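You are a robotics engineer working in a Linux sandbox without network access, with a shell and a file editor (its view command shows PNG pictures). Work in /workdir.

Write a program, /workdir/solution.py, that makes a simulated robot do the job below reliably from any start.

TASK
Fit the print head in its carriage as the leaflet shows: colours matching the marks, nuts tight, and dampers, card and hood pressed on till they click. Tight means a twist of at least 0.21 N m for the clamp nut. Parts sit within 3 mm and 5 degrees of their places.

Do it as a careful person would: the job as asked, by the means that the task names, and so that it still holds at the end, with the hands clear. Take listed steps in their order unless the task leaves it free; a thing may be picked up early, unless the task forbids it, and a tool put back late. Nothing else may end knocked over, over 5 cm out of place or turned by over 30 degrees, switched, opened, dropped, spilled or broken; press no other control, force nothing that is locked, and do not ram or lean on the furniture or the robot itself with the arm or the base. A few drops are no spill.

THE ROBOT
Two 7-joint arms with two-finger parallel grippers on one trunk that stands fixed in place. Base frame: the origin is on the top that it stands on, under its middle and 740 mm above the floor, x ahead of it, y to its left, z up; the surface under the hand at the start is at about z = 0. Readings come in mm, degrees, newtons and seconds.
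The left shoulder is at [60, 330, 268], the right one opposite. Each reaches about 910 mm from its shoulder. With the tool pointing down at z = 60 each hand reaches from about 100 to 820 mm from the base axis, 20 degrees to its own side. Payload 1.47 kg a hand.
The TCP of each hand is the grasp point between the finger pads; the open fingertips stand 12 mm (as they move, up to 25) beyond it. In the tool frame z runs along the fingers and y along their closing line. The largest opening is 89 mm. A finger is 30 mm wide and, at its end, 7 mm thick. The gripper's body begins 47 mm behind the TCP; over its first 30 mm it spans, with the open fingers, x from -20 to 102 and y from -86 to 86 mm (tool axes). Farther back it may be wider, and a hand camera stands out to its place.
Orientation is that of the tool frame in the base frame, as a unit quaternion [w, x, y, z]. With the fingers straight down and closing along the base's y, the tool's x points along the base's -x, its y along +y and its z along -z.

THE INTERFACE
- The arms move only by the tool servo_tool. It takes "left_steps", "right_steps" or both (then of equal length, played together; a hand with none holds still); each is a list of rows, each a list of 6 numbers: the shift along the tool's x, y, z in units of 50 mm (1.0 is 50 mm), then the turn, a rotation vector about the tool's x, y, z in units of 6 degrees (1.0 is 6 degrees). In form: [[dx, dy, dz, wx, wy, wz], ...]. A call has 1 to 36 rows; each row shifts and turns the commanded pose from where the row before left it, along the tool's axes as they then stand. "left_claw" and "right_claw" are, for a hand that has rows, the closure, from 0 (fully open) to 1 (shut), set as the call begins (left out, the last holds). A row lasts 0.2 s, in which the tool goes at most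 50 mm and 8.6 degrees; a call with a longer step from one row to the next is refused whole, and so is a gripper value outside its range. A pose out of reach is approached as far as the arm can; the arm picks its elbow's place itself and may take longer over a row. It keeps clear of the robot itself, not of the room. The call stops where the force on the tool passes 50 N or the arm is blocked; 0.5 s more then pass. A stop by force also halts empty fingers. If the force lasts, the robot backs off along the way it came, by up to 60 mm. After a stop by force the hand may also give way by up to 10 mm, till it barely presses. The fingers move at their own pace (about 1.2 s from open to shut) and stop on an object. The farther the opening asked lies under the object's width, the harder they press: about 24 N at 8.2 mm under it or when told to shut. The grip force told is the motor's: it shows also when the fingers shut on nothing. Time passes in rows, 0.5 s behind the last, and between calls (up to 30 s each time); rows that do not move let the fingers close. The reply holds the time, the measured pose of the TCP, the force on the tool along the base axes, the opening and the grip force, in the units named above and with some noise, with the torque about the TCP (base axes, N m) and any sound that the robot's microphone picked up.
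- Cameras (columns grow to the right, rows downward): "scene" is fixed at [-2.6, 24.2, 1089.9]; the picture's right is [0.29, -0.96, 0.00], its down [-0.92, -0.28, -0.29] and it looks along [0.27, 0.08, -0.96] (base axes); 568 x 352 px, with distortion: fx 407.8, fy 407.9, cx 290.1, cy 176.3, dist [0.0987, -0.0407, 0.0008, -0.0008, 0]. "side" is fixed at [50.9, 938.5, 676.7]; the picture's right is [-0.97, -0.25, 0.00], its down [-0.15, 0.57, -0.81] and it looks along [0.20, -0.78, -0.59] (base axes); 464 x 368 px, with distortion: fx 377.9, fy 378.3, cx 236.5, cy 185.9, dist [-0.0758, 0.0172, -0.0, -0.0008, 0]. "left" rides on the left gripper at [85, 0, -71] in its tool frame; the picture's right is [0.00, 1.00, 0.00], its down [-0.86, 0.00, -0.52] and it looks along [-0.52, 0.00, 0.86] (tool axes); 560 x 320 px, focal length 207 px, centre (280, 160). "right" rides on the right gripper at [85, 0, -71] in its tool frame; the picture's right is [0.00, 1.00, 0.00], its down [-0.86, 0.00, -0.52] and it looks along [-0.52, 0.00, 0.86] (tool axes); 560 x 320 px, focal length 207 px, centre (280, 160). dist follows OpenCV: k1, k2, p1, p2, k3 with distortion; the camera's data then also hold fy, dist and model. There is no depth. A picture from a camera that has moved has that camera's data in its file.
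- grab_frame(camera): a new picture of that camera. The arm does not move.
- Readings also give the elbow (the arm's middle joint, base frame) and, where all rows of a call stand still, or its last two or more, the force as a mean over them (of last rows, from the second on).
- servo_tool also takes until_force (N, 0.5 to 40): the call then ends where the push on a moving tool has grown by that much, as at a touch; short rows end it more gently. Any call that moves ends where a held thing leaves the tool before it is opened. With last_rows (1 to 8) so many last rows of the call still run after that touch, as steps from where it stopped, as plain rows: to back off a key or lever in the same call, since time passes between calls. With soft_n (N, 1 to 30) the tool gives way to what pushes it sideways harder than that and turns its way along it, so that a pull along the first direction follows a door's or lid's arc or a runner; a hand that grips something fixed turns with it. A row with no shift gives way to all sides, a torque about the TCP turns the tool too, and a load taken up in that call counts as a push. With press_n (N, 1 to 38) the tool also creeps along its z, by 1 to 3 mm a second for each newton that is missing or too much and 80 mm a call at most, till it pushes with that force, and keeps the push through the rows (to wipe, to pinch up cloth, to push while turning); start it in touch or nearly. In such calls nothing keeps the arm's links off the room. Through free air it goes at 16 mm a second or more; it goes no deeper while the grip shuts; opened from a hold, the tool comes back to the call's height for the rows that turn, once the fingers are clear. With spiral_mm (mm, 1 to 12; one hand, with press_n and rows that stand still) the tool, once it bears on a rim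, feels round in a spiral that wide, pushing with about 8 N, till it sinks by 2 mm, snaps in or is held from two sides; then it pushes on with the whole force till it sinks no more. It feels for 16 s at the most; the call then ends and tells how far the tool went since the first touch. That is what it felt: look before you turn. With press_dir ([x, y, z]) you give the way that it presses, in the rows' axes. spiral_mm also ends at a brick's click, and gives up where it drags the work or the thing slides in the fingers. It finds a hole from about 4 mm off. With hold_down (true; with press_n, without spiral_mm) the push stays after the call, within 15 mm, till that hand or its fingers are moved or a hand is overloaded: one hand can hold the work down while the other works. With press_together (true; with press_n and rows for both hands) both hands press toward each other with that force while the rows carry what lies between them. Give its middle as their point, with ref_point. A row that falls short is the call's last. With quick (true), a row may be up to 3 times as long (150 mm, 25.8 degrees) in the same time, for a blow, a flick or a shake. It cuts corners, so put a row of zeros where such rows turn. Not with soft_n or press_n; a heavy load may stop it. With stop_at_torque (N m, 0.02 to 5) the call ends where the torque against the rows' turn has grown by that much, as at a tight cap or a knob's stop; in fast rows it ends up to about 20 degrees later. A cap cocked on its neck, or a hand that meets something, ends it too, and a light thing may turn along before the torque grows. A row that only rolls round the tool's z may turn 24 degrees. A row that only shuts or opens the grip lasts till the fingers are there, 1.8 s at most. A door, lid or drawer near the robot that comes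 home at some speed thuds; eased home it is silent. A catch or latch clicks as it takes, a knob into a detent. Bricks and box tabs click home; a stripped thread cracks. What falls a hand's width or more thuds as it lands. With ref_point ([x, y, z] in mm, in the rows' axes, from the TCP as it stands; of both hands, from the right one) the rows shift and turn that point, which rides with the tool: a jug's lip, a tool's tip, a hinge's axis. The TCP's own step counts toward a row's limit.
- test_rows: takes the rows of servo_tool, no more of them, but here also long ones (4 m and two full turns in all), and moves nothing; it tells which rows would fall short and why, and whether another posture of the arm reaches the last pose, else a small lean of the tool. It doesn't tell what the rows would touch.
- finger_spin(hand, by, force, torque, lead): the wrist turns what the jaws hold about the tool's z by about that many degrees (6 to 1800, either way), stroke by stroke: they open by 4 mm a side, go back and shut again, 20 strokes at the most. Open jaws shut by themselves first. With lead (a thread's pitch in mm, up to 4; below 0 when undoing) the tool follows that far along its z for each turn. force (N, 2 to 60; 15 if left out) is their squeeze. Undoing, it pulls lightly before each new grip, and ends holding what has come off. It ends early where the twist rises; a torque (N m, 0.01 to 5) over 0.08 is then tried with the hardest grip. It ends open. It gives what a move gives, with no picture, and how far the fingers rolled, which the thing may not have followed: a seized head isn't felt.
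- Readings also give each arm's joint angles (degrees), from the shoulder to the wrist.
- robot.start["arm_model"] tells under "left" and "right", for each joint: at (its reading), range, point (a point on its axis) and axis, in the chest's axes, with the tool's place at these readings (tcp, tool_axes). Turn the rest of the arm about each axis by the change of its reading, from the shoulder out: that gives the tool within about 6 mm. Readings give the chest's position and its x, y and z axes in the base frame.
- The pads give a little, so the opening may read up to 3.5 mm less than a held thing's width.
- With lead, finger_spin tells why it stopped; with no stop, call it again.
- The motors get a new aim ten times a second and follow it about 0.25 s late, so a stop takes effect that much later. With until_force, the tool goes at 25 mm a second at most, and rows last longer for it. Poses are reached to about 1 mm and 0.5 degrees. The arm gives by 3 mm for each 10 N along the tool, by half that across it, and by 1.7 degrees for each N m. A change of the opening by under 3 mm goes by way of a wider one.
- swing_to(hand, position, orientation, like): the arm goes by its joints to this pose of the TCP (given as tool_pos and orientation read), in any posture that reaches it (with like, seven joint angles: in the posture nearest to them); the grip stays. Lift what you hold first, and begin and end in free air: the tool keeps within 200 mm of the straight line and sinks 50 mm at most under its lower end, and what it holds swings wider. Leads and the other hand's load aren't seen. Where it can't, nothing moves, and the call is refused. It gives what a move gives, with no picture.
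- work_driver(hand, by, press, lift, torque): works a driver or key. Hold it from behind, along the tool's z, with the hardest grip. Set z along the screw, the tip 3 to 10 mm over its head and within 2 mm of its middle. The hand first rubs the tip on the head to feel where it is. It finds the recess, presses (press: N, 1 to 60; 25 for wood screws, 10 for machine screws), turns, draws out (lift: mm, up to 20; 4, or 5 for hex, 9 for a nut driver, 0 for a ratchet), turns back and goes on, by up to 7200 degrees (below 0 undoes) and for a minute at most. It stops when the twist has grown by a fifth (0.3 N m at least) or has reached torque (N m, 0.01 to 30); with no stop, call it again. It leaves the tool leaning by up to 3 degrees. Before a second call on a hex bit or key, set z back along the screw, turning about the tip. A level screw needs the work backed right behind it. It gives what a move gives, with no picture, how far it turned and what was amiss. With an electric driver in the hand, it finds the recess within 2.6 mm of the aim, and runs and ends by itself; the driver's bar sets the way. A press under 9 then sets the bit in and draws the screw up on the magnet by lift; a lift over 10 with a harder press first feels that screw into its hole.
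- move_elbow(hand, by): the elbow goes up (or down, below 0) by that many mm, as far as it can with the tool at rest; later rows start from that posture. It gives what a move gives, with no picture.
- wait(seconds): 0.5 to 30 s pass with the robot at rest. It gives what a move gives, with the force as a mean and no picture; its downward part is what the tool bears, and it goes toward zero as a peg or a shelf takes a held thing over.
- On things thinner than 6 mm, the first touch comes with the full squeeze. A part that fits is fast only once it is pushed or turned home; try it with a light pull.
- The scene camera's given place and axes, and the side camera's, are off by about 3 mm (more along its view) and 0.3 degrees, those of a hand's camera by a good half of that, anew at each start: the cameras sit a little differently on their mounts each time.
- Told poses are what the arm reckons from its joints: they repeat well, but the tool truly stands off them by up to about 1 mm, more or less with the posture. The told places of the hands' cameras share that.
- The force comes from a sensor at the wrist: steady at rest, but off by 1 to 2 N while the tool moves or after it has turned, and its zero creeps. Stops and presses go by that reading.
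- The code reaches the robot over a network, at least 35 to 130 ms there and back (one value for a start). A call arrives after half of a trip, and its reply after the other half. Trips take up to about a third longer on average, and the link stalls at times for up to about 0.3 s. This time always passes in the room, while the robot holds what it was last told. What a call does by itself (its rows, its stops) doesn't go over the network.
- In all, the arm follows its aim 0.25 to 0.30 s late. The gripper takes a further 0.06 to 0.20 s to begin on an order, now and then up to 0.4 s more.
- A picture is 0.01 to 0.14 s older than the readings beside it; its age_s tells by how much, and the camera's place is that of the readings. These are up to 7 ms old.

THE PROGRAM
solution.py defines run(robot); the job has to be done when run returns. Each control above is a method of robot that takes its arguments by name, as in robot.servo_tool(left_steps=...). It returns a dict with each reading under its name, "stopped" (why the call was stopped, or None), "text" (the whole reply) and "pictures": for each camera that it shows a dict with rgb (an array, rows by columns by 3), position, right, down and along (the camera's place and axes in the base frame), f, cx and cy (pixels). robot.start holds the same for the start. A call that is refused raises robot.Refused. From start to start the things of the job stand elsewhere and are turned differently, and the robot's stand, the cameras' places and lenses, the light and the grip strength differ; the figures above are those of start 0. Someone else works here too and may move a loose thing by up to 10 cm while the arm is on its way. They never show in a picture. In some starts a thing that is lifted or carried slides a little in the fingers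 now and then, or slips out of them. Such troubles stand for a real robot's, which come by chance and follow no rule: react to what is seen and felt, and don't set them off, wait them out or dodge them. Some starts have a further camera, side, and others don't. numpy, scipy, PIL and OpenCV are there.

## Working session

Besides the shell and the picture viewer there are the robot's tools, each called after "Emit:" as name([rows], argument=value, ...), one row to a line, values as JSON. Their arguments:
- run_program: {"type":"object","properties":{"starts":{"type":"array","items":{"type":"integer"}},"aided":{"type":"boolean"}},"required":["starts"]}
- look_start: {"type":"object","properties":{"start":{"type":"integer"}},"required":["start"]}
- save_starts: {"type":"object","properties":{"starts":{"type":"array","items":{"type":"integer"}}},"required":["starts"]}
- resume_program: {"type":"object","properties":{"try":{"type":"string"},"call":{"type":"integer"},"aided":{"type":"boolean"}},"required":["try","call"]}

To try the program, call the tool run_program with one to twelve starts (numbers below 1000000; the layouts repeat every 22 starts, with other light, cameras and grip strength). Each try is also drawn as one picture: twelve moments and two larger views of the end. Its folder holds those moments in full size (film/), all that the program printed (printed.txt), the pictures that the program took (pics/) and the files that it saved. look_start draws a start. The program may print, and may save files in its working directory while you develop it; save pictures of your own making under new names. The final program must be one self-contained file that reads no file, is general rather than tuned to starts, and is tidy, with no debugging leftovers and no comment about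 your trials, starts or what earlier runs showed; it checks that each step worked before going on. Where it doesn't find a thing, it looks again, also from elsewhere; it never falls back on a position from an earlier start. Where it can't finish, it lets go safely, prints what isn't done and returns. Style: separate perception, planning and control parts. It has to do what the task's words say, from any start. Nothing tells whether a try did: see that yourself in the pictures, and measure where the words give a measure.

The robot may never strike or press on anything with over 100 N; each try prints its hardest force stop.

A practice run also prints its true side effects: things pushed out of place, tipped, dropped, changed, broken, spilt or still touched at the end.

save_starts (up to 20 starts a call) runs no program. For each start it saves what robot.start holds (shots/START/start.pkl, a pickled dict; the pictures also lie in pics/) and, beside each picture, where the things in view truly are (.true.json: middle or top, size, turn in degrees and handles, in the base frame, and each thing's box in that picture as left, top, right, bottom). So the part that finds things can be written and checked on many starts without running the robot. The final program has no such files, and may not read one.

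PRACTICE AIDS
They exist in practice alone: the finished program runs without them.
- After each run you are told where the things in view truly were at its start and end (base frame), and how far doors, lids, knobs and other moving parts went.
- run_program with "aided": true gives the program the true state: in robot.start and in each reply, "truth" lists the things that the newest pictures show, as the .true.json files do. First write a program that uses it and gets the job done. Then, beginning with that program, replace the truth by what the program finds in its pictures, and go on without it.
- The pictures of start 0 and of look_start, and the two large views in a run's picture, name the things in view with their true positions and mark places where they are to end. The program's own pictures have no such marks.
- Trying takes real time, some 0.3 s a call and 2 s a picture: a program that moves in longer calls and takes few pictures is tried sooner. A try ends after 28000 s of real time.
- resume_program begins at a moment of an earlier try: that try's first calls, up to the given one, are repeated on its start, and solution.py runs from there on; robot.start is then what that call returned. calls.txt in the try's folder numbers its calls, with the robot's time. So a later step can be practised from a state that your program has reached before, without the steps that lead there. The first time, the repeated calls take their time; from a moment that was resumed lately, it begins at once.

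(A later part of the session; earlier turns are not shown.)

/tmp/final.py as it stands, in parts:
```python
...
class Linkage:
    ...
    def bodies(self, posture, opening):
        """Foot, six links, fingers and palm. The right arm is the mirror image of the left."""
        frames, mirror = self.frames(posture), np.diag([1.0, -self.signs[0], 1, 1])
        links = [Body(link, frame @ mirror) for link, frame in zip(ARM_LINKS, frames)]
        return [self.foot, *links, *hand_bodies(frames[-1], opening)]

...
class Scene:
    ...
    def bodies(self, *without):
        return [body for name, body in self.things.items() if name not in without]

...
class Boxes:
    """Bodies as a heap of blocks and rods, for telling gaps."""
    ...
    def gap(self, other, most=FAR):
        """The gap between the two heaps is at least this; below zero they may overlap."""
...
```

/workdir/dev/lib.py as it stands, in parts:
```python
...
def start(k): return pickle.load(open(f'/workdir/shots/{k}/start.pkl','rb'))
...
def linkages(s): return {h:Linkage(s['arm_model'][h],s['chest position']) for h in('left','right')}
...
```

```bash
cd /workdir; for s in 3 5 9 10 12 14; do echo "=== $s"; grep "TRUE\|!! [a-z]* Mishap\|next_move" runs/019_start$s/trace.txt | awk '/let fall/{print; next} /TRUE/{t=1; print; next} /next_move/{if(t)print; t=0; next} {print}' | grep -v "let fall" | sed 's/ = next_move [a-z]* *[12]* plan//' | cut -c1-120; done
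```

```text
=== 3
  !! take Mishap the fingers met something on the way to the head
  TRUE head (343.0,530.1,16.5)y60.6t0.0 (342,530,17)y61t0
[head left c3.5 lean0/0 g(5.0,0.0,36.6) op60/56] 
  TRUE frame (247.8,254.6,6.4)y-93.4t0.0 (247,255,7)y87t0
[frame right c3.6 lean0/0 g(0.0,0.0,22.8) op64/68] 
  TRUE white (382.5,227.0,27.5)y-173.4t92.3 (382,227,28)y-180t90
[white right c14.7 lean5/15 g(-23.4,1.1,19.5) op55/51] [7s]
  TRUE white (582.3,-252.1,7.0)y-141.5t90.0 (582,-252,7)y21t90
[white right c15.4 lean30/60 g(-23.1,0.0,31.4) op46/42] 
  TRUE white (492.5,-314.9,19.9)y-90.5t0.0 (492,-315,20)y-90t0
[white right c3.3 lean0/0 g(5.0,0.0,41.7) op46/42] 
  TRUE card (435.5,197.2,16.2)y55.1t119.2 (435,197,16)y55t119
[card left c9.8 lean1/30 g(0.0,22.8,9.8) op66/62] [2s]
  TRUE card (352.9,516.9,6.7)y-90.0t90.0 (352,517,7)y-90t92
[card left c16.4 lean30/60 g(0.0,22.8,36.2) op66/62] 
  TRUE card (330.0,517.1,6.7)y90.1t90.0 (330,517,7)y-90t92
[card left c14.9 lean45/45 g(0.0,-21.3,44.3) op66/62] 
  TRUE card (330.1,517.1,6.7)y90.2t90.0 (330,517,7)y-90t92
[card left c16.0 lean30/60 g(0.0,-22.8,36.2) op66/62] 
  TRUE card (352.8,516.8,22.8)y90.0t0.0 (352,517,23)y-90t0
[card left c1.9 lean0/0 g(0.0,0.0,52.1) op28/24] 
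  TRUE hood (472.5,276.1,24.8)y-115.2t90.0 (472,276,25)y65t90
[hood left c10.0 lean0/50 g(0.0,-32.6,19.0) op54/50] [6s]
  TRUE hood (453.9,490.7,18.9)y-46.7t0.0 (453,491,19)y-47t0
[hood left c1.3 lean0/0 g(0.0,0.0,32.8) op65/61] 
=== 5
  TRUE head (350.9,-259.5,16.5)y-42.2t0.0 (351,-260,17)y-42t0
[head right c5.6 lean0/0 g(-10.0,0.0,39.6) op60/56] 
  TRUE frame (388.9,-63.8,15.7)y152.5t20.3 (389,-64,16)y-28t20
[frame right c14.0 lean20/0 g(86.5,0.0,26.0) op44/40] 
  TRUE nut 1 (401.7,-63.3,13.2)y-46.6t90.0 (402,-64,14)y135t90 (296,-321,10)y135t0
[nut 1 right c12.4 lean0/62 g(0.0,20.0,17.0) op36/40] [4s]
  TRUE nut 1 (485.4,-436.5,9.7)y46.6t0.0 (296,-321,10)y135t0 (485,-437,10)y165t0
[nut 1 right c4.5 lean0/0 g(0.0,0.0,30.0) op44/35] 
  TRUE nut 2 (415.1,-307.3,9.7)y86.0t0.0 (308,-109,58)y163t0 (416,-307,10)y5t0
[nut 2 right c4.3 lean0/0 g(0.0,0.0,30.0) op44/40] 
  TRUE black (249.7,-146.3,7.0)y-37.4t90.0 (250,-146,7)y-42t90
[black right c24.7 lean30/60 g(-25.7,0.0,32.9) op38/42] 
  TRUE black (491.2,-445.5,19.9)y90.2t0.0 (492,-446,20)y90t0
[black right c1.8 lean0/0 g(0.0,0.0,45.0) op30/26] 
  !! insert Mishap the white does not go in
  TRUE white (362.7,-416.3,19.9)y138.1t0.0 (363,-417,20)y138t0
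[white right c3.5 lean0/0 g(-5.0,0.0,41.7) op46/42] 
 !! bring Mishap the hood has left the fingers
  TRUE hood (173.1,-227.5,18.9)y-154.4t0.0 (174,-227,19)y-155t0
[hood left c4.2 lean0/0 g(-14.0,0.0,32.8) op65/61] 
  TRUE hood (324.1,-318.7,18.9)y-23.7t180.0 (324,-319,19)y156t180
[hood right c11.1 lean60/30 g(51.2,0.0,-4.8) op65/61] [6s]
  TRUE hood (466.2,-487.6,60.7)y0.8t90.0 (466,-488,61)y0t90
[hood right c12.2 lean30/60 g(-53.7,0.0,38.4) op65/61] [4s]
  !! take Mishap the hood is not where it was
  TRUE hood (466.3,-487.7,60.7)y-5.3t90.0 (466,-488,61)y0t90
[hood right c12.5 lean45/45 g(-45.7,0.0,44.9) op65/61] [3s]
  TRUE hood (465.6,-487.5,18.9)y-0.4t0.0 (466,-488,19)y180t0
[hood right c1.4 lean0/0 g(0.0,0.0,32.8) op65/61] 
=== 9
  TRUE frame (290.3,235.5,19.3)y90.1t28.9 (289,236,19)y-90t29
[frame left c18.9 lean29/0 g(-86.5,0.0,26.0) op36/40] 
  TRUE frame (180.4,-145.5,6.4)y0.1t0.0 (180,-144,7)y0t0
[frame left c3.5 lean0/0 g(0.0,0.0,22.8) op72/68] 
  TRUE nut 1 (334.4,248.3,54.9)y105.3t0.0 (249,184,10)y100t0 (333,249,56)y27t8
[nut 1 left c7.3 lean0/0 g(0.0,0.0,36.0) op44/40] 
  !! take Mishap the fingers missed the nut 2
  TRUE nut 2 (223.6,138.8,9.7)y-74.7t0.0 (340,305,58)y19t0 (223,140,10)y107t0
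[nut 2 left c5.2 lean0/0 g(0.0,0.0,30.0) op44/40] 
  TRUE black None (329,254,67)y-97t66
  TRUE black None (329,254,67)y-97t66
  TRUE black (329.3,253.3,66.1)y82.9t66.2 (329,254,67)y-97t66
[black left c9.9 lean7/60 g(0.0,-19.0,29.0) op30/26] [7s]
  TRUE black (342.3,472.6,19.9)y-0.5t0.0 (341,473,20)y0t0
[black left c2.3 lean0/0 g(0.0,0.0,45.0) op30/26] 
  TRUE cyan (511.6,271.4,7.0)y51.6t90.0 (511,272,7)y94t90
[white left c2.3 lean0/0 g(0.0,0.0,45.0) op30/26] [6s]
  TRUE cyan (511.7,271.3,7.0)y-14.8t90.0 (511,272,7)y94t90
[cyan left c13.2 lean0/0 g(-18.2,0.0,19.5) op55/51] [4s]
  TRUE cyan (252.6,-68.3,7.0)y18.8t90.0 (252,-67,7)y90t90
[cyan right c14.5 lean30/60 g(-23.1,0.0,31.4) op46/42] [3s]
  TRUE cyan (493.5,-337.9,19.9)y-89.0t0.0 (494,-338,20)y-90t0
[cyan right c3.5 lean0/0 g(5.0,0.0,41.7) op46/42] 
  TRUE white (248.1,260.4,7.0)y133.5t90.0 (247,261,7)y123t90
[white right c5.6 lean0/0 g(-18.9,0.0,18.0) op46/42] [3s]
  TRUE white (522.6,-338.7,7.0)y-153.1t90.0 (523,-339,7)y180t90
[white right c16.8 lean30/60 g(-23.1,0.0,31.4) op46/42] 
  TRUE white (523.4,-337.4,19.9)y89.9t0.0 (523,-337,20)y-90t0
[white right c3.4 lean0/0 g(-5.0,0.0,41.7) op46/42] 
  TRUE hood (467.7,280.6,24.8)y104.7t90.0 (467,281,25)y-75t90
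[hood left c9.5 lean0/50 g(0.0,-26.6,19.0) op54/50] [7s]
  TRUE hood (486.8,442.7,18.9)y135.2t0.0 (486,443,19)y-45t0
[hood left c1.1 lean0/0 g(0.0,0.0,32.8) op65/61] 
=== 10
  TRUE head (253.0,233.6,16.5)y-87.1t0.0 (253,233,17)y-87t0
[head right c5.2 lean0/0 g(0.0,0.0,36.6) op60/56] [2s]
  TRUE frame (426.8,274.6,18.8)y-61.1t14.2 (427,274,19)y-61t14
[frame left c5.8 lean14/0 g(0.0,0.0,22.8) op72/68] 
  TRUE nut 1 (191.7,81.9,9.7)y-10.2t180.0 (504,-84,10)y121t0 (191,82,10)y43t180
[nut 1 right c17.1 lean60/30 g(14.7,0.0,-8.0) op44/40] [2s]
  TRUE nut 1 (518.8,-330.5,13.9)y-88.0t84.1 (518,-330,14)y-90t90 (504,-84,10)y121t0
[nut 1 left c19.8 lean54/30 g(0.0,12.5,33.7) op44/40] 
  TRUE nut 1 (248.2,-61.5,9.7)y44.8t0.0 (504,-84,10)y121t0 (248,-62,10)y-89t0
[nut 1 left c4.7 lean0/0 g(0.0,0.0,30.0) op44/40] 
  !! finish Mishap the nut 2 is not fast
  TRUE nut 2 (340.7,135.6,57.4)y-44.0t0.0 (340,305,58)y-41t0 (340,135,58)y15t0
[nut 2 right c3.7 lean0/0 g(0.0,0.0,30.0) op44/40] 
  TRUE black (125.6,262.1,7.0)y24.6t90.0 (126,262,7)y-127t90
[black right c21.9 lean30/30 g(-23.2,0.0,-1.2) op46/42] [6s]
  TRUE black (523.1,-335.1,7.0)y8.5t90.0 (523,-335,7)y0t90
[black right c16.3 lean30/60 g(-23.1,0.0,31.4) op46/42] 
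  TRUE black (523.3,-334.7,19.9)y90.9t0.0 (523,-335,20)y90t0
[black right c2.0 lean0/0 g(0.0,0.0,45.0) op30/26] 
  TRUE white (243.0,171.6,7.0)y12.4t90.0 (243,171,7)y67t90
[white left c14.2 lean30/60 g(-25.6,0.0,27.0) op38/42] [2s]
  TRUE white (372.3,535.8,19.9)y-89.8t0.0 (372,535,20)y-90t0
[white left c3.5 lean0/0 g(5.0,0.0,41.7) op46/42] 
  TRUE card (436.3,210.3,15.8)y141.3t100.7 (436,210,16)y-39t101
[card left c16.9 lean43/60 g(0.0,22.7,30.3) op66/62] 
  !! take Mishap the card is not where it was
  TRUE card (491.2,144.0,6.8)y-39.0t90.0 (491,144,7)y-39t92
[card left c4.2 lean0/0 g(0.0,-17.8,23.0) op66/62] [3s]
  TRUE card (350.9,526.0,6.7)y89.8t90.0 (351,525,7)y90t92
[card left c17.4 lean60/30 g(0.0,-18.9,35.8) op66/62] 
  TRUE card (350.8,526.0,6.7)y89.9t90.0 (351,525,7)y90t92
[card left c30.4 lean60/30 g(0.0,-18.9,35.8) op66/62] 
  TRUE card (350.7,525.9,6.7)y89.9t90.0 (351,525,7)y90t92
[card left c21.2 lean45/45 g(0.0,-22.7,38.6) op66/62] 
  TRUE card (350.8,526.1,6.7)y-90.3t90.0 (351,525,7)y90t92
[card left c3.1 lean0/0 g(0.0,17.8,23.0) op66/62] 
  TRUE card (350.8,525.8,6.7)y134.9t90.0 (351,525,7)y135t92
[card left c18.9 lean30/60 g(0.0,-22.9,42.0) op66/62] 
=== 12
  TRUE frame (228.4,205.5,15.8)y90.9t19.6 (228,206,16)y91t19
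[cyan right c5.5 lean15/15 g(8.9,0.0,32.0) op46/42] [15s]
  TRUE frame (228.2,205.4,15.8)y90.7t19.7 (228,206,16)y91t19
[white right c1.4 lean0/0 g(0.0,0.0,33.0) op30/26] [5s]
  TRUE frame (228.1,205.4,15.9)y90.8t19.9 (228,206,16)y91t19
[frame right c16.6 lean20/0 g(-86.5,0.0,26.0) op44/40] 
  TRUE black (289.4,187.5,60.1)y-112.3t106.4 (289,187,61)y-112t106
[black right c10.5 lean24/30 g(-25.7,0.0,3.1) op46/42] [5s]
  TRUE black (343.0,-334.6,7.0)y-175.2t90.0 (343,-334,7)y0t90
[black right c2.7 lean0/0 g(18.9,0.0,18.0) op46/42] [5s]
  TRUE black (431.4,-154.3,7.0)y155.6t90.0 (431,-154,7)y0t90
[black right c15.8 lean30/60 g(-23.1,0.0,31.4) op46/37] 
  TRUE black (343.3,-335.0,19.9)y-45.2t0.0 (343,-335,20)y135t0
[black right c2.7 lean0/0 g(0.0,0.0,45.0) op30/26] 
  TRUE cyan (190.2,100.6,14.8)y-60.0t90.0 (190,101,15)y-60t90
[cyan right c4.1 lean0/0 g(0.0,-12.0,18.0) op30/26] [20s]
  TRUE cyan (432.4,-335.2,14.8)y-89.5t90.0 (432,-335,15)y90t90
[cyan left c14.7 lean30/60 g(0.0,16.4,27.5) op30/26] [6s]
  TRUE cyan (280.8,535.2,19.9)y0.1t0.0 (280,535,20)y180t0
[cyan left c4.6 lean0/0 g(5.0,0.0,41.7) op46/42] 
  TRUE white (373.5,-231.2,14.8)y-1.5t90.0 (373,-231,15)y-1t90
[white right c10.9 lean60/30 g(0.0,13.0,40.6) op30/26] [3s]
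  TRUE white (432.8,-274.5,19.9)y89.7t0.0 (432,-275,20)y-90t0
[white right c3.7 lean0/0 g(-5.0,0.0,41.7) op46/42] 
  TRUE card (388.4,89.6,14.3)y-6.1t90.2 (388,90,15)y-6t90
[card right c6.3 lean19/0 g(0.0,20.8,23.0) op66/62] 
  TRUE card (412.1,-312.2,6.7)y89.8t90.0 (412,-312,7)y-90t92
[card left c17.4 lean30/60 g(0.0,-22.8,36.2) op66/62] 
  TRUE card (202.0,-104.1,22.8)y89.8t0.0 (201,-104,23)y-90t0
[card left c1.7 lean0/0 g(0.0,0.0,52.1) op28/24] 
  TRUE hood (292.3,214.4,92.2)y109.4t5.9 (292,214,93)y-71t6
[hood left c3.2 lean6/0 g(0.0,0.0,32.8) op65/61] 
=== 14
  TRUE frame (286.9,283.7,28.0)y51.2t90.0 (287,284,28)y-129t90
[frame left c11.4 lean0/50 g(5.0,-24.9,6.3) op29/25] [17s]
  TRUE frame (397.9,488.9,6.4)y89.0t0.0 (398,489,7)y-91t0
[frame left c3.8 lean0/0 g(0.0,0.0,22.8) op72/68] 
   !! search Mishap the nut 1 is not to be found
   !! search Mishap the nut 1 is not to be found
   !! search Mishap the nut 1 is not to be found
   !! search Mishap the nut 1 is not to be found
   !! search Mishap the nut 1 is not to be found
   !! search Mishap the nut 1 is not to be found
```

```bash
cd /workdir; grep -B32 "is not fast" runs/019_start10/trace.txt | grep -v " pic " | cut -c1-260 | tail -26;  grep -A40 "is not fast" runs/019_start10/trace.txt | grep "finge" | cut -c1-300; echo; grep -B60 "does not go in" runs/019_start5/trace.txt | grep -v " pic " | cut -c1-220 | tail -48
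```

```text
  #329 servo r {'right_claw': 0.51} t700 p(520.9,-91.0,110.2) F(-0.2,0.4,0.8) op43.5 
  #330 swing r  t704 p(505.2,-84.3,90.4) F(3.1,-0.5,1.5) op43.5 q(25,18,4,118,-2,44,-139)
  = follow nut 2 (504.3,-83.5,9.7)y-40.4t0.0 
  #334 servo r {'until_force': 5.0} t709 p(504.6,-84.3,29.9) F(0.0,-0.2,0.2) op43.5 
  #335 servo r {'right_claw': 1.0} t710 p(504.5,-84.4,29.9) F(-0.1,-0.3,0.3) op27.2 
 #338 servo r {'until_force': 15.0} t715 p(504.4,-83.9,86.5) F(-0.1,0.0,-0.6) op27.2  H=8.6 held(1.0,0.1,29.9)(-0.0,-0.0,30.0)
 #339 swing r  t718 p(340.4,135.6,134.7) F(-2.7,1.0,-1.3) op27.2 q(60,19,-1,108,0,52,-32)
 = bring  None 
 > insert 
  = slid nut 2 None 
  = carriage_in nut 2 (341.1,220.3,-0.0)(0.0,-0.0,-0.0) 
  #342 servo r {'until_force': 5.0} t721 p(341.3,134.7,94.8) F(-0.1,0.0,-0.2) op27.2  H=16.9 held(1.0,0.1,29.9)(-0.0,-0.0,30.0)
  = line_up  (341.0,134.4,77.9)(-0.0,0.0,-0.0) 
  = slid nut 2 None 
  = carriage_in nut 2 (341.0,220.4,-0.0)(0.0,0.0,-0.1) 
  #345 servo r {'until_force': 5.0} t724 p(341.3,134.8,88.4) F(0.2,-0.2,0.1) op27.2  H=10.5 held(1.0,0.1,29.9)(-0.0,-0.0,30.0)
  = line_up  (340.8,134.5,77.9)(0.0,0.0,-0.1) 
  #346 servo r {'until_force': 5.0} t725 p(340.9,135.1,84.4) F(-0.1,0.5,0.2) op27.2  stopped in row 4 (right hand): TOUCH H=6.5 held(1.0,0.1,29.9)(-0.0,-0.0,30.0)
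 > finish 
  #347 finge r {'by': 1800, 'force': 20, 'torque': 0.3, 'lead': 1.0} t790 p(340.4,134.7,83.4) F(1.6,-0.2,0.1) op41.2  fingers rolled: 1120.0 strokes: 7
  #348 finge r {'by': 1800, 'force': 20, 'torque': 0.3, 'lead': 1.0} t853 p(340.9,135.0,83.2) F(1.5,-0.2,-0.3) op41.2  fingers rolled: 900.0 strokes: 6
  #349 finge r {'by': 1800, 'force': 20, 'torque': 0.3, 'lead': 1.0} t878 p(340.7,135.0,82.8) F(-0.6,0.0,-0.9) op41.5  fingers rolled: 132.0 strokes: 3 stopped: the twist at the wrist rose to the torque asked for
  = tighten  False 
  #350 servo r {'right_claw': 0.55} t879 p(340.7,135.0,82.8) F(-0.7,0.1,-0.9) op40.5 
  #351 servo r {'until_force': 15.0} t882 p(340.1,133.9,143.0) F(0.0,0.2,0.5) op40.5 
  !! finish Mishap the nut 2 is not fast
  #374 finge r {'by': 1800, 'force': 20, 'torque': 0.3, 'lead': 1.0} t925 p(340.9,136.3,77.5) F(-0.4,-0.5,0.0) op42.5  fingers rolled: 15.0 strokes: 2 stopped: the twist at the wrist rose to the torque asked for

  #552 servo r {'until_force': 5.0} t1157 p(386.7,-188.5,95.0) F(0.0,-0.1,-0.1) op30.4  H=12.9 held(-4.6,0.0,42.1)(-0.0,-0.2,0.0)
  = line_up  (386.5,-188.2,82.1)(0.1,-0.2,44.8) 
  #553 servo r {'until_force': 5.0} t1159 p(386.5,-188.5,82.6) F(0.0,-0.1,0.3) op30.4  heard: snap stopped in row 9 (right hand): TOUCH H=0.5 held(-4.6,0.0,42.1)(-0.0,-0.2,0.0)
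 > finish 
  = click_home  True 
  #554 servo r {'right_claw': 0.53} t1161 p(386.5,-188.5,82.6) F(0.1,0.1,0.0) op42.0 
  #555 servo r {'until_force': 15.0} t1164 p(386.4,-188.6,142.3) F(-0.1,-0.2,-0.3) op42.0 
  = follow yellow (383.1,-185.4,59.8)y-47.0t0.0 
> advance white
 > locate white
  #558 swing r  t1167 p(355.5,-436.4,119.9) F(0.2,-0.3,-0.3) op42.0 q(-20,-21,1,157,0,44,100)
  #559 servo r {'right_claw': 0.0} t1168 p(355.8,-436.2,120.1) F(0.2,-0.4,-0.2) op88.4 
  #562 swing r  t1172 p(381.1,-429.3,120.1) F(0.0,0.1,-0.1) op88.4 q(-19,-16,2,153,1,43,12)
  = examine white (364.7,-418.2,19.9)y-42.1t0.0 L0.60 S0.51 M0.54 
 = next_move white plan[white right c3.5 lean0/0 g(5.0,0.0,41.7) op46/42] 
 > take 
  #565 servo r {'right_claw': 0.48} t1177 p(380.9,-429.3,119.9) F(0.1,-0.1,0.0) op46.0 
  #566 swing r  t1178 p(369.0,-421.7,101.6) F(0.5,-0.3,0.1) op46.0 q(-20,-16,4,157,2,40,24)
  = follow white (365.2,-418.2,19.9)y-42.0t0.0 
  #570 servo r {'until_force': 5.0} t1182 p(368.0,-421.8,41.5) F(-0.1,0.3,0.0) op46.0 
  #571 servo r {'right_claw': 1.0} t1184 p(367.9,-421.7,42.1) F(0.1,0.1,0.0) op30.0 
 #574 servo r {'until_force': 15.0} t1188 p(368.6,-421.7,98.6) F(0.0,0.0,-0.2) op30.0  H=16.5 held(-4.2,-0.0,42.1)(-0.0,0.1,-0.0)
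 #575 swing r  t1190 p(401.6,-203.6,137.0) F(0.1,-0.1,-0.3) op30.0 q(15,-13,6,146,2,46,64)
 = bring  None 
 > insert 
  = slid white (400.3,-202.2,112.6)y-44.7t1.5 
  = carriage_in white (367.5,-169.3,-0.0)(-0.0,0.0,45.0) 
  #578 servo r {'until_force': 5.0} t1193 p(399.7,-201.9,104.3) F(-0.1,-0.1,0.1) op30.0  H=19.1 held(-2.8,0.0,45.2)(-0.0,-1.5,0.0)
  = line_up  (399.7,-201.5,85.2)(0.6,-1.4,45.0) 
  = slid white None 
  = carriage_in white (367.5,-169.6,-0.0)(-0.0,0.0,44.8) 
  #581 servo r {'until_force': 5.0} t1196 p(400.1,-201.6,98.3) F(0.1,0.0,-0.1) op30.0  H=13.1 held(-2.8,0.0,45.2)(-0.0,-1.5,0.0)
  = line_up  (399.7,-201.9,85.2)(0.6,-1.4,44.8) 
  #582 servo r {'until_force': 5.0} t1197 p(400.1,-201.8,97.8) F(-0.2,-0.1,0.4) op30.0  stopped in row 4 (right hand): TOUCH H=12.6 held(-2.8,0.0,45.2)(-0.0,-1.5,0.0)
  #583 servo r {'until_force': 15.0} t1198 p(399.6,-201.9,103.8) F(0.0,0.1,-0.4) op30.0  H=18.6 held(-2.8,0.0,45.2)(-0.0,-1.5,0.0)
  = slid white None 
  = carriage_in white (367.5,-169.6,-0.0)(-0.0,0.0,44.8) 
  #586 servo r {'until_force': 5.0} t1201 p(399.8,-201.9,98.1) F(-0.1,-0.1,0.0) op30.0  H=12.9 held(-2.8,0.0,45.2)(-0.0,-1.5,0.0)
  = line_up  (399.7,-202.0,85.2)(0.6,-1.4,44.8) 
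  #587 servo r {'until_force': 5.0} t1202 p(400.1,-202.0,97.6) F(0.2,0.2,0.3) op30.0  stopped in row 3 (right hand): TOUCH H=12.4 held(-2.8,0.0,45.2)(-0.0,-1.5,0.0)
  #588 servo r {'until_force': 15.0} t1203 p(399.8,-202.2,103.7) F(0.1,-0.1,-0.2) op30.0  H=18.5 held(-2.8,0.0,45.2)(-0.0,-1.5,0.0)
  = slid white None 
  = carriage_in white (367.6,-169.7,-0.0)(-0.0,0.0,44.8) 
  #591 servo r {'until_force': 5.0} t1206 p(400.1,-202.3,98.2) F(-0.1,0.2,0.1) op30.0  H=13.0 held(-2.8,0.0,45.2)(-0.0,-1.5,0.0)
  = line_up  (399.8,-202.1,85.2)(0.6,-1.4,44.8) 
  #592 servo r {'until_force': 5.0} t1207 p(400.4,-202.1,97.7) F(0.0,-0.1,0.5) op30.0  stopped in row 3 (right hand): TOUCH H=12.5 held(-2.8,0.0,45.2)(-0.0,-1.5,0.0)
  #593 servo r {'until_force': 15.0} t1208 p(399.7,-202.3,103.9) F(0.0,-0.2,-0.2) op30.0  H=18.7 held(-2.8,0.0,45.2)(-0.0,-1.5,0.0)
  !! insert Mishap the white does not go in
```

```bash
cd /workdir; export OMP_NUM_THREADS=1 OPENBLAS_NUM_THREADS=1; python3 - <<'E'
exec(open('/workdir/dev/t3.py').read().split("if __name")[0]); import re
s=start(0); print(s['arm_model']['left']['range'])
K=linkages(s)
for f in sorted(glob.glob('runs/019*/rec.pkl')+glob.glob('runs/01[56]*/rec.pkl')):
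    st,calls=pickle.load(open(f,'rb'))
    for n,k,r in calls:
        if n=='swing_to' and (isinstance(r,str) or k['like'][3]>168):
            q=np.array(k['like']); B=K[k['hand']].bodies(q,60)
            print(f[5:-8],k['hand'],q.round(),'REF '+r[:20] if isinstance(r,str) else 'ok',round(Boxes(B[6:]).gap(Boxes(B[:4]),99)),round(Boxes(B[5:6]).gap(Boxes(B[:3]),99)))
E
```

```text
[[-175.0, 175.0], [-116.0, 118.0], [-175.0, 175.0], [-3.0, 181.0], [-175.0, 175.0], [-95.0, 178.0], [-175.0, 175.0]]
015_start100 right [ 15. -40.  -3. 170.  -2.  50. -76.] ok 99 73
015_start100 right [  6. -38.   3. 171.   3.  47.  84.] ok 93 68
015_start100 left [ 66. -32.  -3. 168.  -2.  43.  88.] ok 99 77
015_start101 left [-22. -56.  -2. 177.  -2.  59.  68.] ok 56 51
015_start101 left [-16. -52.  -1. 176.  -1.  56. -16.] ok 71 56
015_start101 right [  30.   16.   27.  139.   81.   52. -148.] REF it found no way ther 99 99
015_start102 left [ 58. -43.  -1. 171.  -1.  52.  28.] ok 94 69
015_start102 left [ 64. -45.  -1. 172.  -0.  53. -56.] ok 89 66
015_start103 left [ 66. -38.  -1. 168.  -1.  49. -84.] ok 99 77
015_start103 left [ 62. -36.   0. 171.   0.  45.  44.] ok 97 70
015_start103 left [ 18. -51.   0. 175.   0.  56.  48.] ok 75 58
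015_start103 left [ 24. -50.   2. 175.   2.  56. -36.] ok 77 60
015_start103 left [ 67. -73. -53. 175. -52.  77. 124.] ok 30 42
015_start106 left [-30. -35.  -2. 171.  -2.  44.  -8.] ok 93 69
015_start106 left [-36. -38.   1. 169.   1.  49.  84.] ok 99 74
015_start106 left [-37. -42.  11. 175.  10.  47. 168.] ok 52 56
015_start106 left [-14. -44.   0. 174.   0.  50.  76.] ok 82 62
015_start106 left [ -8. -39.  -1. 171.  -0.  48.  -8.] ok 95 69
015_start106 left [ -5. -41.  -6. 176.  -5.  45. -80.] ok 70 56
015_start106 left [ 18. -42.  -1. 168.  -1.  54. -72.] ok 99 78
015_start107 left [-23. -31.  -0. 169.  -0.  42.  84.] ok 99 75
015_start107 right [ 70. -33.   0. 169.   0.  44. 140.] ok 99 75
015_start107 right [ 62. -39.  -1. 169.  -1.  50. -88.] ok 99 75
015_start107 right [ 55. -38.   2. 170.   2.  48.  16.] ok 99 73
015_start88 left [   7.  -72.  -55.  175.  -54.   75. -100.] ok 33 42
015_start89 right [ 35. -36.  -3. 169.  -2.  46. -56.] ok 99 75
015_start89 right [ 29. -34.  -1. 172.  -1.  42.  84.] ok 89 66
015_start91 right [ 24. -40.   2. 169.   1.  51.  84.] ok 99 75
015_start91 right [ 31. -38.  -2. 170.  -2.  48. 160.] ok 78 72
015_start97 left [-41. -34.   2. 169.   2.  45.  80.] ok 99 76
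015_start97 left [-36. -29.   2. 171.   1.  39. -52.] ok 97 70
015_start97 left [ 43. -35.  -2. 169.  -2.  46. -48.] ok 99 76
015_start97 left [ 37. -34.  -2. 168.  -1.  46.  36.] ok 99 77
015_start97 left [ 36. -35.   2. 173.   1.  42. -76.] ok 87 65
015_start99 right [116. -49.   2. 169.   1.  56.  89.] ok 99 76
015_start99 right [114. -40.  -1. 169.  -0.  51.  84.] ok 99 74
015_start99 right [ 132.  -40.  -16.  170.  -14.   49. -168.] ok 70 65
015_start99 right [ 72. -39.   7. 169.   6.  51. 164.] ok 74 75
016_start104 left [-48. -38.  -2. 169.  -1.  49.  72.] ok 99 75
016_start104 left [-47. -35.   3. 172.   2.  44. -36.] ok 92 68
016_start104 left [ 66. -43.   1. 173.   1.  50. -24.] ok 84 64
016_start104 left [ 60. -46.   1. 174.   1.  51.  60.] ok 77 60
016_start104 left [ 60. -51.   1. 170.   1.  60.  60.] ok 82 71
016_start105 left [  7. -34.  -1. 170.  -1.  44. -48.] ok 99 73
016_start108 right [  46.  -49.    2.  177.  -28.   38. -112.] ok 49 53
016_start108 left [ 52. -43.   0. 174.   0.  49.  -8.] ok 81 62
016_start108 left [ 46. -49.   1. 176.   1.  52.  76.] ok 68 55
016_start108 right [ 32. -41.  -1. 170.  -0.  51. -88.] ok 98 71
016_start108 right [ 26. -37.   0. 172.   0.  45.  44.] ok 93 68
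016_start108 right [-19. -36.   3. 169.   2.  47.  32.] ok 99 75
016_start109 right [  0. -43.  -1. 171.  -1.  52.   0.] ok 94 69
016_start109 right [ -6. -49.  -0. 174.  -0.  55.  84.] ok 74 61
016_start109 right [ 18. -49.   1. 174.   0.  55.  48.] ok 79 61
016_start109 right [ 24. -48.   2. 174.   2.  54. -36.] ok 81 62
016_start123 left [-16. -52.  -1. 176.  -1.  56. -16.] ok 71 56
016_start123 left [-22. -56.  -2. 177.  -2.  59.  68.] ok 57 51
016_start123 left [ 92. -45.   1. 172.   1.  53.  32.] ok 92 68
016_start123 left [ 98. -46.   2. 172.   2.  54. -52.] ok 89 66
016_start90 right [  46.  -48.    2.  177.  -28.   38. -112.] ok 49 53
016_start90 right [ 74. -54.   1. 171.   1.  63. -76.] ok 71 71
016_start90 right [ 74. -50.   1. 175.   1.  55. -76.] ok 71 59
016_start90 right [ 68. -44.   2. 173.   2.  52.   8.] ok 87 65
016_start90 left [ 56. -38.   2. 171.   2.  47.  -4.] ok 94 69
016_start90 left [ 62. -44.  -0. 174.  -0.  50. -88.] ok 78 60
016_start90 left [ 60. -38.  -2. 176.  -2.  42. -52.] ok 72 57
016_start92 left [ -7. -38.   3. 173.  -9.  58. -32.] ok 73 65
016_start93 right [  46.  -49.    2.  177.  -28.   38. -112.] ok 49 53
016_start93 right [  3. -35.  -3. 169.  -3.  46.  32.] ok 99 76
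016_start93 right [  3. -37.   3. 170.   3.  47. -56.] ok 99 73
016_start93 right [  3. -36.  -0. 173.  -0.  43.  52.] ok 84 64
016_start93 right [ 13. -42.   3. 170.   2.  52.  44.] ok 99 72
016_start93 right [ 25. -41.  -3. 170.  -3.  51. -36.] ok 99 73
016_start93 right [ 17. -44.   3. 173.   3.  51. 132.] ok 83 63
016_start94 left [-12. -47.   1. 174.   1.  53. 108.] ok 78 62
016_start94 left [-11. -39.   2. 170.   2.  49.  20.] ok 99 73
016_start94 left [-10. -40.   3. 174.   2.  46.  44.] ok 79 61
016_start94 left [-10. -39.   2. 170.   2.  49.  20.] ok 99 72
016_start94 left [ -4. -42.   2. 172.   2.  51. -64.] ok 92 68
016_start94 left [-17. -31.   1. 169.   1.  42.  36.] ok 99 75
016_start95 left [-22. -36.   1. 168.   1.  48. -52.] ok 99 78
016_start95 left [-24. -36.  -2. 172.  -1.  44.  28.] ok 91 68
016_start95 left [-23. -41.  -2. 169.  -2.  52.  28.] ok 99 76
016_start95 left [ 42. -41.  -0. 172.  -0.  49. -48.] ok 89 66
016_start95 left [ 36. -40.  -1. 172.  -1.  49.  36.] ok 91 67
016_start95 right [115.  64. -84. 144. 136.  45. -85.] REF it found no way ther 99 99
016_start95 right [115.  64. -84. 144. 136.  45. -85.] REF it found no way ther 99 99
016_start95 right [115.  64. -84. 144. 136.  45. -85.] REF it found no way ther 99 99
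016_start95 right [115.  64. -84. 144. 136.  45. -85.] REF it found no way ther 99 99
016_start95 right [119.  62. -85. 156. 142.  45. -89.] REF it found no way ther 99 86
016_start95 right [119.  62. -85. 156. 142.  45. -89.] REF it found no way ther 99 86
016_start95 right [119.  62. -85. 156. 142.  45. -89.] REF it found no way ther 99 86
016_start95 right [119.  62. -85. 156. 142.  45. -89.] REF it found no way ther 99 86
016_start98 left [ 27. -83. -60. 175. -60.  86.  48.] ok 42 45
016_start98 left [ 27. -83. -60. 175. -60.  86.  48.] ok 42 45
016_start98 left [ 27. -84. -61. 174. -60.  87.  48.] ok 43 45
016_start98 right [ 60. -43.  -0. 171.  -0.  52.  60.] ok 94 69
016_start98 right [ 66. -41.   0. 170.   0.  51. -24.] ok 99 72
016_start98 right [ 63. -41.  -1. 173.  -1.  47.  32.] ok 83 63
019_start0 left [   7.  -72.  -55.  175.  -54.   75. -100.] ok 33 43
019_start10 left [ 32. -91. -64. 173. -64.  93.  52.] ok 51 49
019_start10 left [ 30. -45.   1. 173.   1.  52. -60.] ok 87 65
019_start10 left [ 24. -42.   1. 171.   1.  51.  24.] ok 93 69
019_start10 left [ 22. -51.  -0. 175.  -0.  56. 112.] ok 69 58
019_start10 left [  28.  -54.    1.  177.    1.   58. -152.] ok 45 54
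019_start10 left [ 16. -34.   2. 171.   9.  68.  12.] ok 48 70
019_start10 left [117. -90. -61. 174. -61.  93.  76.] ok 46 47
019_start10 left [ 38. -36.  -2. 170.  -2.  46.  68.] ok 99 74
019_start10 left [ 40. -43.  -1. 174.  -1.  50. 160.] ok 60 62
019_start10 left [  46.  -39.   -1.  172.   -1.   48. -104.] ok 92 68
019_start10 left [ -10.  -36.  -68.  174.   78.   25. -152.] REF it found no way ther 45 -5
019_start10 left [ -10.  -36.  -68.  174.   78.   25. -152.] REF it found no way ther 45 -5
019_start10 left [-17. -31. -51. 169.  59.  29. -78.] ok 63 22
019_start10 left [ -10.  -36.  -68.  174.   78.   25. -152.] REF it found no way ther 45 -5
019_start10 left [ -13.  -34.  -59.  172.   68.   27. -115.] ok 52 6
019_start10 left [ -10.  -36.  -68.  174.   78.   25. -152.] REF it found no way ther 45 -5
019_start10 left [ -10.  -37.  -68.  175.   78.   25. -152.] REF it found no way ther 44 -5
019_start10 left [ -10.  -37.  -68.  175.   78.   25. -152.] REF it found no way ther 44 -5
019_start10 left [-18. -31. -50. 169.  59.  29. -86.] ok 65 22
019_start10 left [ -10.  -37.  -68.  175.   78.   25. -152.] REF it found no way ther 44 -5
019_start10 left [ -14.  -34.  -59.  172.   69.   27. -119.] ok 53 7
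019_start10 left [ -10.  -37.  -68.  175.   78.   25. -152.] REF it found no way ther 44 -5
019_start10 left [ -83.  -33.   26.  174.   88.   50. -128.] REF it found no way ther 45 -5
019_start10 left [ -83.  -33.   26.  174.   88.   50. -128.] REF it found no way ther 45 -5
019_start10 left [-74. -28.  22. 169.  67.  48. -68.] ok 74 30
019_start10 left [ -83.  -33.   26.  174.   88.   50. -128.] REF it found no way ther 45 -5
019_start10 left [-77. -30.  23. 171.  76.  48. -98.] ok 61 14
019_start10 left [ -83.  -33.   26.  174.   88.   50. -128.] REF it found no way ther 45 -5
019_start10 left [  12.  -44.  -62.  175. -101.   34.  -96.] ok 41 45
019_start11 left [ 28. -52.  -0. 174.  -0.  58.  28.] ok 82 62
019_start11 left [ 34. -54.   1. 175.   1.  60. -56.] ok 71 60
019_start11 left [ 26. -62.  -1. 177.  -1.  65. 116.] ok 48 52
019_start11 left [ 95. -54.  -2. 172. -23.  78. -48.] ok 35 67
019_start11 left [ 34. -54.   1. 175.   1.  59. -56.] ok 71 60
019_start11 left [ 28. -52.  -0. 174.  -0.  58.  28.] ok 82 62
019_start11 left [ 26. -62.  -1. 177.  -1.  64. 116.] ok 48 52
019_start11 left [ 95. -54.  -2. 172. -23.  78. -48.] ok 35 67
019_start11 left [ 25. -38.  -2. 168.   4.  59.  88.] ok 76 77
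019_start11 left [ 24. -57.   1. 176.   1.  61.  84.] ok 57 57
019_start11 left [ 30. -50.   0. 173.   0.  57.  -0.] ok 85 64
019_start11 left [ 36. -57.  -0. 176.  -0.  61. -84.] ok 57 57
019_start12 left [ 32. -50.  -1. 175.  -1.  55.  92.] ok 70 57
019_start12 left [ 39. -43.  -3. 172.  -3.  51.   8.] ok 89 66
019_start12 left [ 40. -49.   2. 175.   2.  54. -80.] ok 72 59
019_start12 left [ 39. -53.   2. 170.   2.  63. -80.] ok 73 71
019_start12 right [  4. -38.  -0. 169.  -0.  50.  64.] ok 99 76
019_start12 right [  7. -38.   1. 172.   1.  47.  84.] ok 93 68
019_start14 left [ 17. -40.  -2. 168.  -2.  52. -44.] ok 99 78
019_start14 left [  14.  -49.    1.  172.    1.   57. -136.] ok 84 66
019_start14 left [  8. -48.  -0. 172.  -0.  56. 128.] ok 89 67
019_start14 left [  8. -41.   3. 172.   2.  49.  60.] ok 92 68
019_start3 left [ 16. -50.   1. 177.   1.  53.  76.] ok 66 54
019_start3 left [ 22. -44.   1. 174.   1.  50.  -8.] ok 79 61
019_start3 left [ 28. -52.  -1. 178.  -1.  55. -92.] ok 62 51
019_start3 left [  64.  -29.    2.  169.    2.   40. -116.] ok 99 75
019_start3 left [ 80. -36.   5. 171. -34.  55. -60.] ok 78 70
019_start3 left [ 81. -28.   1. 172. -41.  48. -52.] ok 71 67
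019_start3 left [ 74. -45.   4. 168. -31.  62. -72.] ok 93 77
019_start3 right [ 24. -40.   1. 169.   1.  51.  84.] ok 99 75
019_start3 right [ 32. -38.  -3. 170.  -2.  48. 160.] ok 78 72
019_start3 left [-36. -22.  -3. 171.  70.  18.  76.] ok 78 26
019_start3 left [ -41.  -25.  -22.  176.   85.   30. -140.] REF it found no way ther 42 -7
019_start3 left [ -41.  -25.  -22.  176.   85.   30. -140.] REF it found no way ther 42 -7
019_start3 left [ -37.  -23.  -19.  172.   62.   33. -134.] ok 67 16
019_start3 left [ -41.  -25.  -22.  176.   85.   30. -140.] REF it found no way ther 42 -7
019_start3 left [ -38.  -24.  -21.  174.   73.   31. -137.] REF it found no way ther 56 8
019_start3 left [-58. -27.  15. 173.  73.  28.  72.] ok 58 9
019_start3 left [ -26.  -36.    3.  177.  -36.   22. -112.] ok 48 54
019_start4 left [ -8. -38.   3. 173.  -9.  58. -32.] ok 73 65
019_start4 left [ 16. -47.   2. 175.   2.  52. -44.] ok 72 57
019_start4 left [ 10. -47.   1. 175.   1.  52.  40.] ok 73 57
019_start4 left [ -0. -70.   2. 175.   2.  75. 120.] ok 43 59
019_start4 left [ 55. -39.  -0. 175. -27.  58. -48.] ok 54 58
019_start4 left [ 56. -46.   0. 172. -24.  67. -52.] ok 54 66
019_start4 left [ 12. -45.   1. 175.   1.  50.  12.] ok 76 59
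019_start4 left [ 18. -50.   1. 177.   1.  53. -72.] ok 66 53
019_start4 left [ -0. -70.   2. 175.   2.  75. 120.] ok 43 59
019_start4 left [  8. -50.   1. 177.   1.  53.  68.] ok 66 54
019_start4 left [ 14. -45.   2. 175.   2.  51. -16.] ok 76 59
019_start4 left [  26.  -70.   -0.  175.   -0.   75. -124.] ok 46 59
019_start4 left [ 18. -50.   1. 177.   1.  53. -72.] ok 66 53
019_start4 left [ 12. -45.   1. 175.   1.  51.  12.] ok 76 59
019_start4 left [ -0. -70.   2. 175.   2.  75. 120.] ok 43 59
019_start4 left [  8. -50.   1. 177.   1.  53.  68.] ok 66 54
019_start4 left [ 14. -45.   2. 175.   2.  51. -16.] ok 76 59
019_start4 left [  26.  -70.   -0.  175.   -0.   75. -124.] ok 46 59
019_start4 left [ 18. -50.   1. 177.   1.  53. -72.] ok 66 53
019_start4 left [ 12. -45.   1. 175.   1.  50.  12.] ok 76 59
019_start4 left [ -0. -70.   2. 175.   2.  75. 120.] ok 43 59
019_start4 left [  8. -50.   2. 177.   1.  53.  68.] ok 66 54
019_start4 left [ 14. -45.   2. 175.   2.  51. -16.] ok 76 59
019_start4 left [  26.  -70.   -0.  175.   -0.   75. -124.] ok 46 59
019_start5 right [ -2. -40.  -0. 172.  -0.  48.  88.] ok 93 68
019_start5 right [  5. -34.  -3. 168.  -3.  46.   4.] ok 99 77
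019_start5 right [  1. -36.   1. 173.   1.  43.  52.] ok 84 64
019_start5 right [ 44. -36.  -2. 170.  -1.  46. 164.] ok 79 73
019_start5 right [ 13. -42.   3. 170.   2.  52.  44.] ok 99 72
019_start5 right [ 25. -41.  -3. 170.  -2.  51. -36.] ok 99 73
019_start5 right [ 22. -44.  -3. 173.  -3.  51. 136.] ok 83 63
019_start5 right [   7.  -38.   -2.  169.   -2.   49. -144.] ok 99 76
019_start6 left [-12. -48.   1. 174.   1.  54. 108.] ok 77 61
019_start6 left [-11. -40.   2. 170.   2.  49.  20.] ok 99 72
019_start6 left [-10. -40.   3. 174.   3.  46.  44.] ok 78 60
019_start6 left [ 20. -38.   2. 170.   2.  48.  80.] ok 99 72
019_start6 left [ 16. -46.  11. 173.  10.  52. 168.] ok 51 60
019_start6 left [ 27. -39.   3. 171.   3.  49. -92.] ok 97 71
019_start6 left [ 33. -36.   2. 168.   2.  48.  64.] ok 99 78
019_start6 left [ 36. -43.   2. 172.   2.  51. 156.] ok 65 67
019_start6 left [  42.  -40.    2.  170.    2.   49. -108.] ok 99 72
019_start9 left [-41. -34.   3. 169.   2.  45.  80.] ok 99 76
019_start9 left [-36. -29.   2. 170.   2.  38. -52.] ok 98 71
019_start9 left [ 18. -39.   0. 169.   0.  50. 108.] ok 99 74
019_start9 left [  24.  -43.    0.  171.    0.   51. -156.] ok 70 69
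019_start9 left [  86.  -45.  -37.  177.  -74.   50. -160.] ok 25 33
019_start9 left [  42.  -40.   -0.  172.   -0.   48. -108.] ok 92 68
019_start9 left [ 38. -34.   0. 172.   0.  42. -56.] ok 89 66
019_start9 left [ 42. -35.  -1. 169.  -1.  46. -48.] ok 99 76
019_start9 left [ 36. -34.  -1. 168.  -1.  46.  36.] ok 99 78
019_start9 left [ 34. -42.   0. 173.   0.  49. 124.] ok 88 65
019_start9 left [  40.  -43.    1.  173.    1.   50. -140.] ok 85 64
019_start9 left [ 48. -31.   1. 170.   1.  41. -56.] ok 98 71
019_start9 left [  23.  -45.   -3.  169.   -2.   56. -128.] ok 99 75
019_start9 left [ 11. -45.   2. 169.   2.  56. 132.] ok 99 74
019_start9 left [   7.  -26.    2.  171.  -16.   11. -156.] ok 83 69
019_start9 left [ 24. -46.  -1. 175.  -1.  51. -36.] ok 74 58
019_start9 left [ 18. -47.  -2. 176.  -2.  52.  48.] ok 71 57
019_start9 left [  8. -72.   2. 175.   2.  76. 128.] ok 41 58
019_start9 left [ 59. -34.   0. 172. -26.  57. -44.] ok 62 67
```

```bash
cd /workdir && ls src dev && md5sum solution.py dev/final_017.py && wc -l src/*
```

```text
dev:
aimerr.py
audit.py
base0.py
collect.py
dplan.py
drender.py
drops.pkl
drops.py
dsee.py
e1.py
e2.py
e3.py
e3v.py
e4.py
e5.py
ed.py
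fake.py
ff.py
final_017.py
fitshape.py
lay.py
lib.py
mc.py
mc.sh
meas.py
mk.sh
mont.py
nuttest.py
par.sh
pics.py
quick.py
ref2.py
ref3.py
refusals.py
replay.py
slip.py
src_017
stat.py
t1.py
t2.py
t20.py
t21.py
t22.py
t23.py
t24.py
t25.py
t3.py
trace.py
white.py
x_keepout.py
x_press.py

src:
00_head.py
10_shape.py
12_things.py
14_robot.py
20_view.py
22_search.py
24_examine.py
26_scene.py
30_space.py
32_plan.py
40_control.py
42_hand.py
50_job.py
e1274d283e601499dc325b426153eeea  solution.py
e1274d283e601499dc325b426153eeea  dev/final_017.py
   109 src/00_head.py
   177 src/10_shape.py
    98 src/12_things.py
   123 src/14_robot.py
   276 src/20_view.py
   225 src/22_search.py
   215 src/24_examine.py
    67 src/26_scene.py
   174 src/30_space.py
   298 src/32_plan.py
   181 src/40_control.py
   207 src/42_hand.py
   133 src/50_job.py
  2283 total
```

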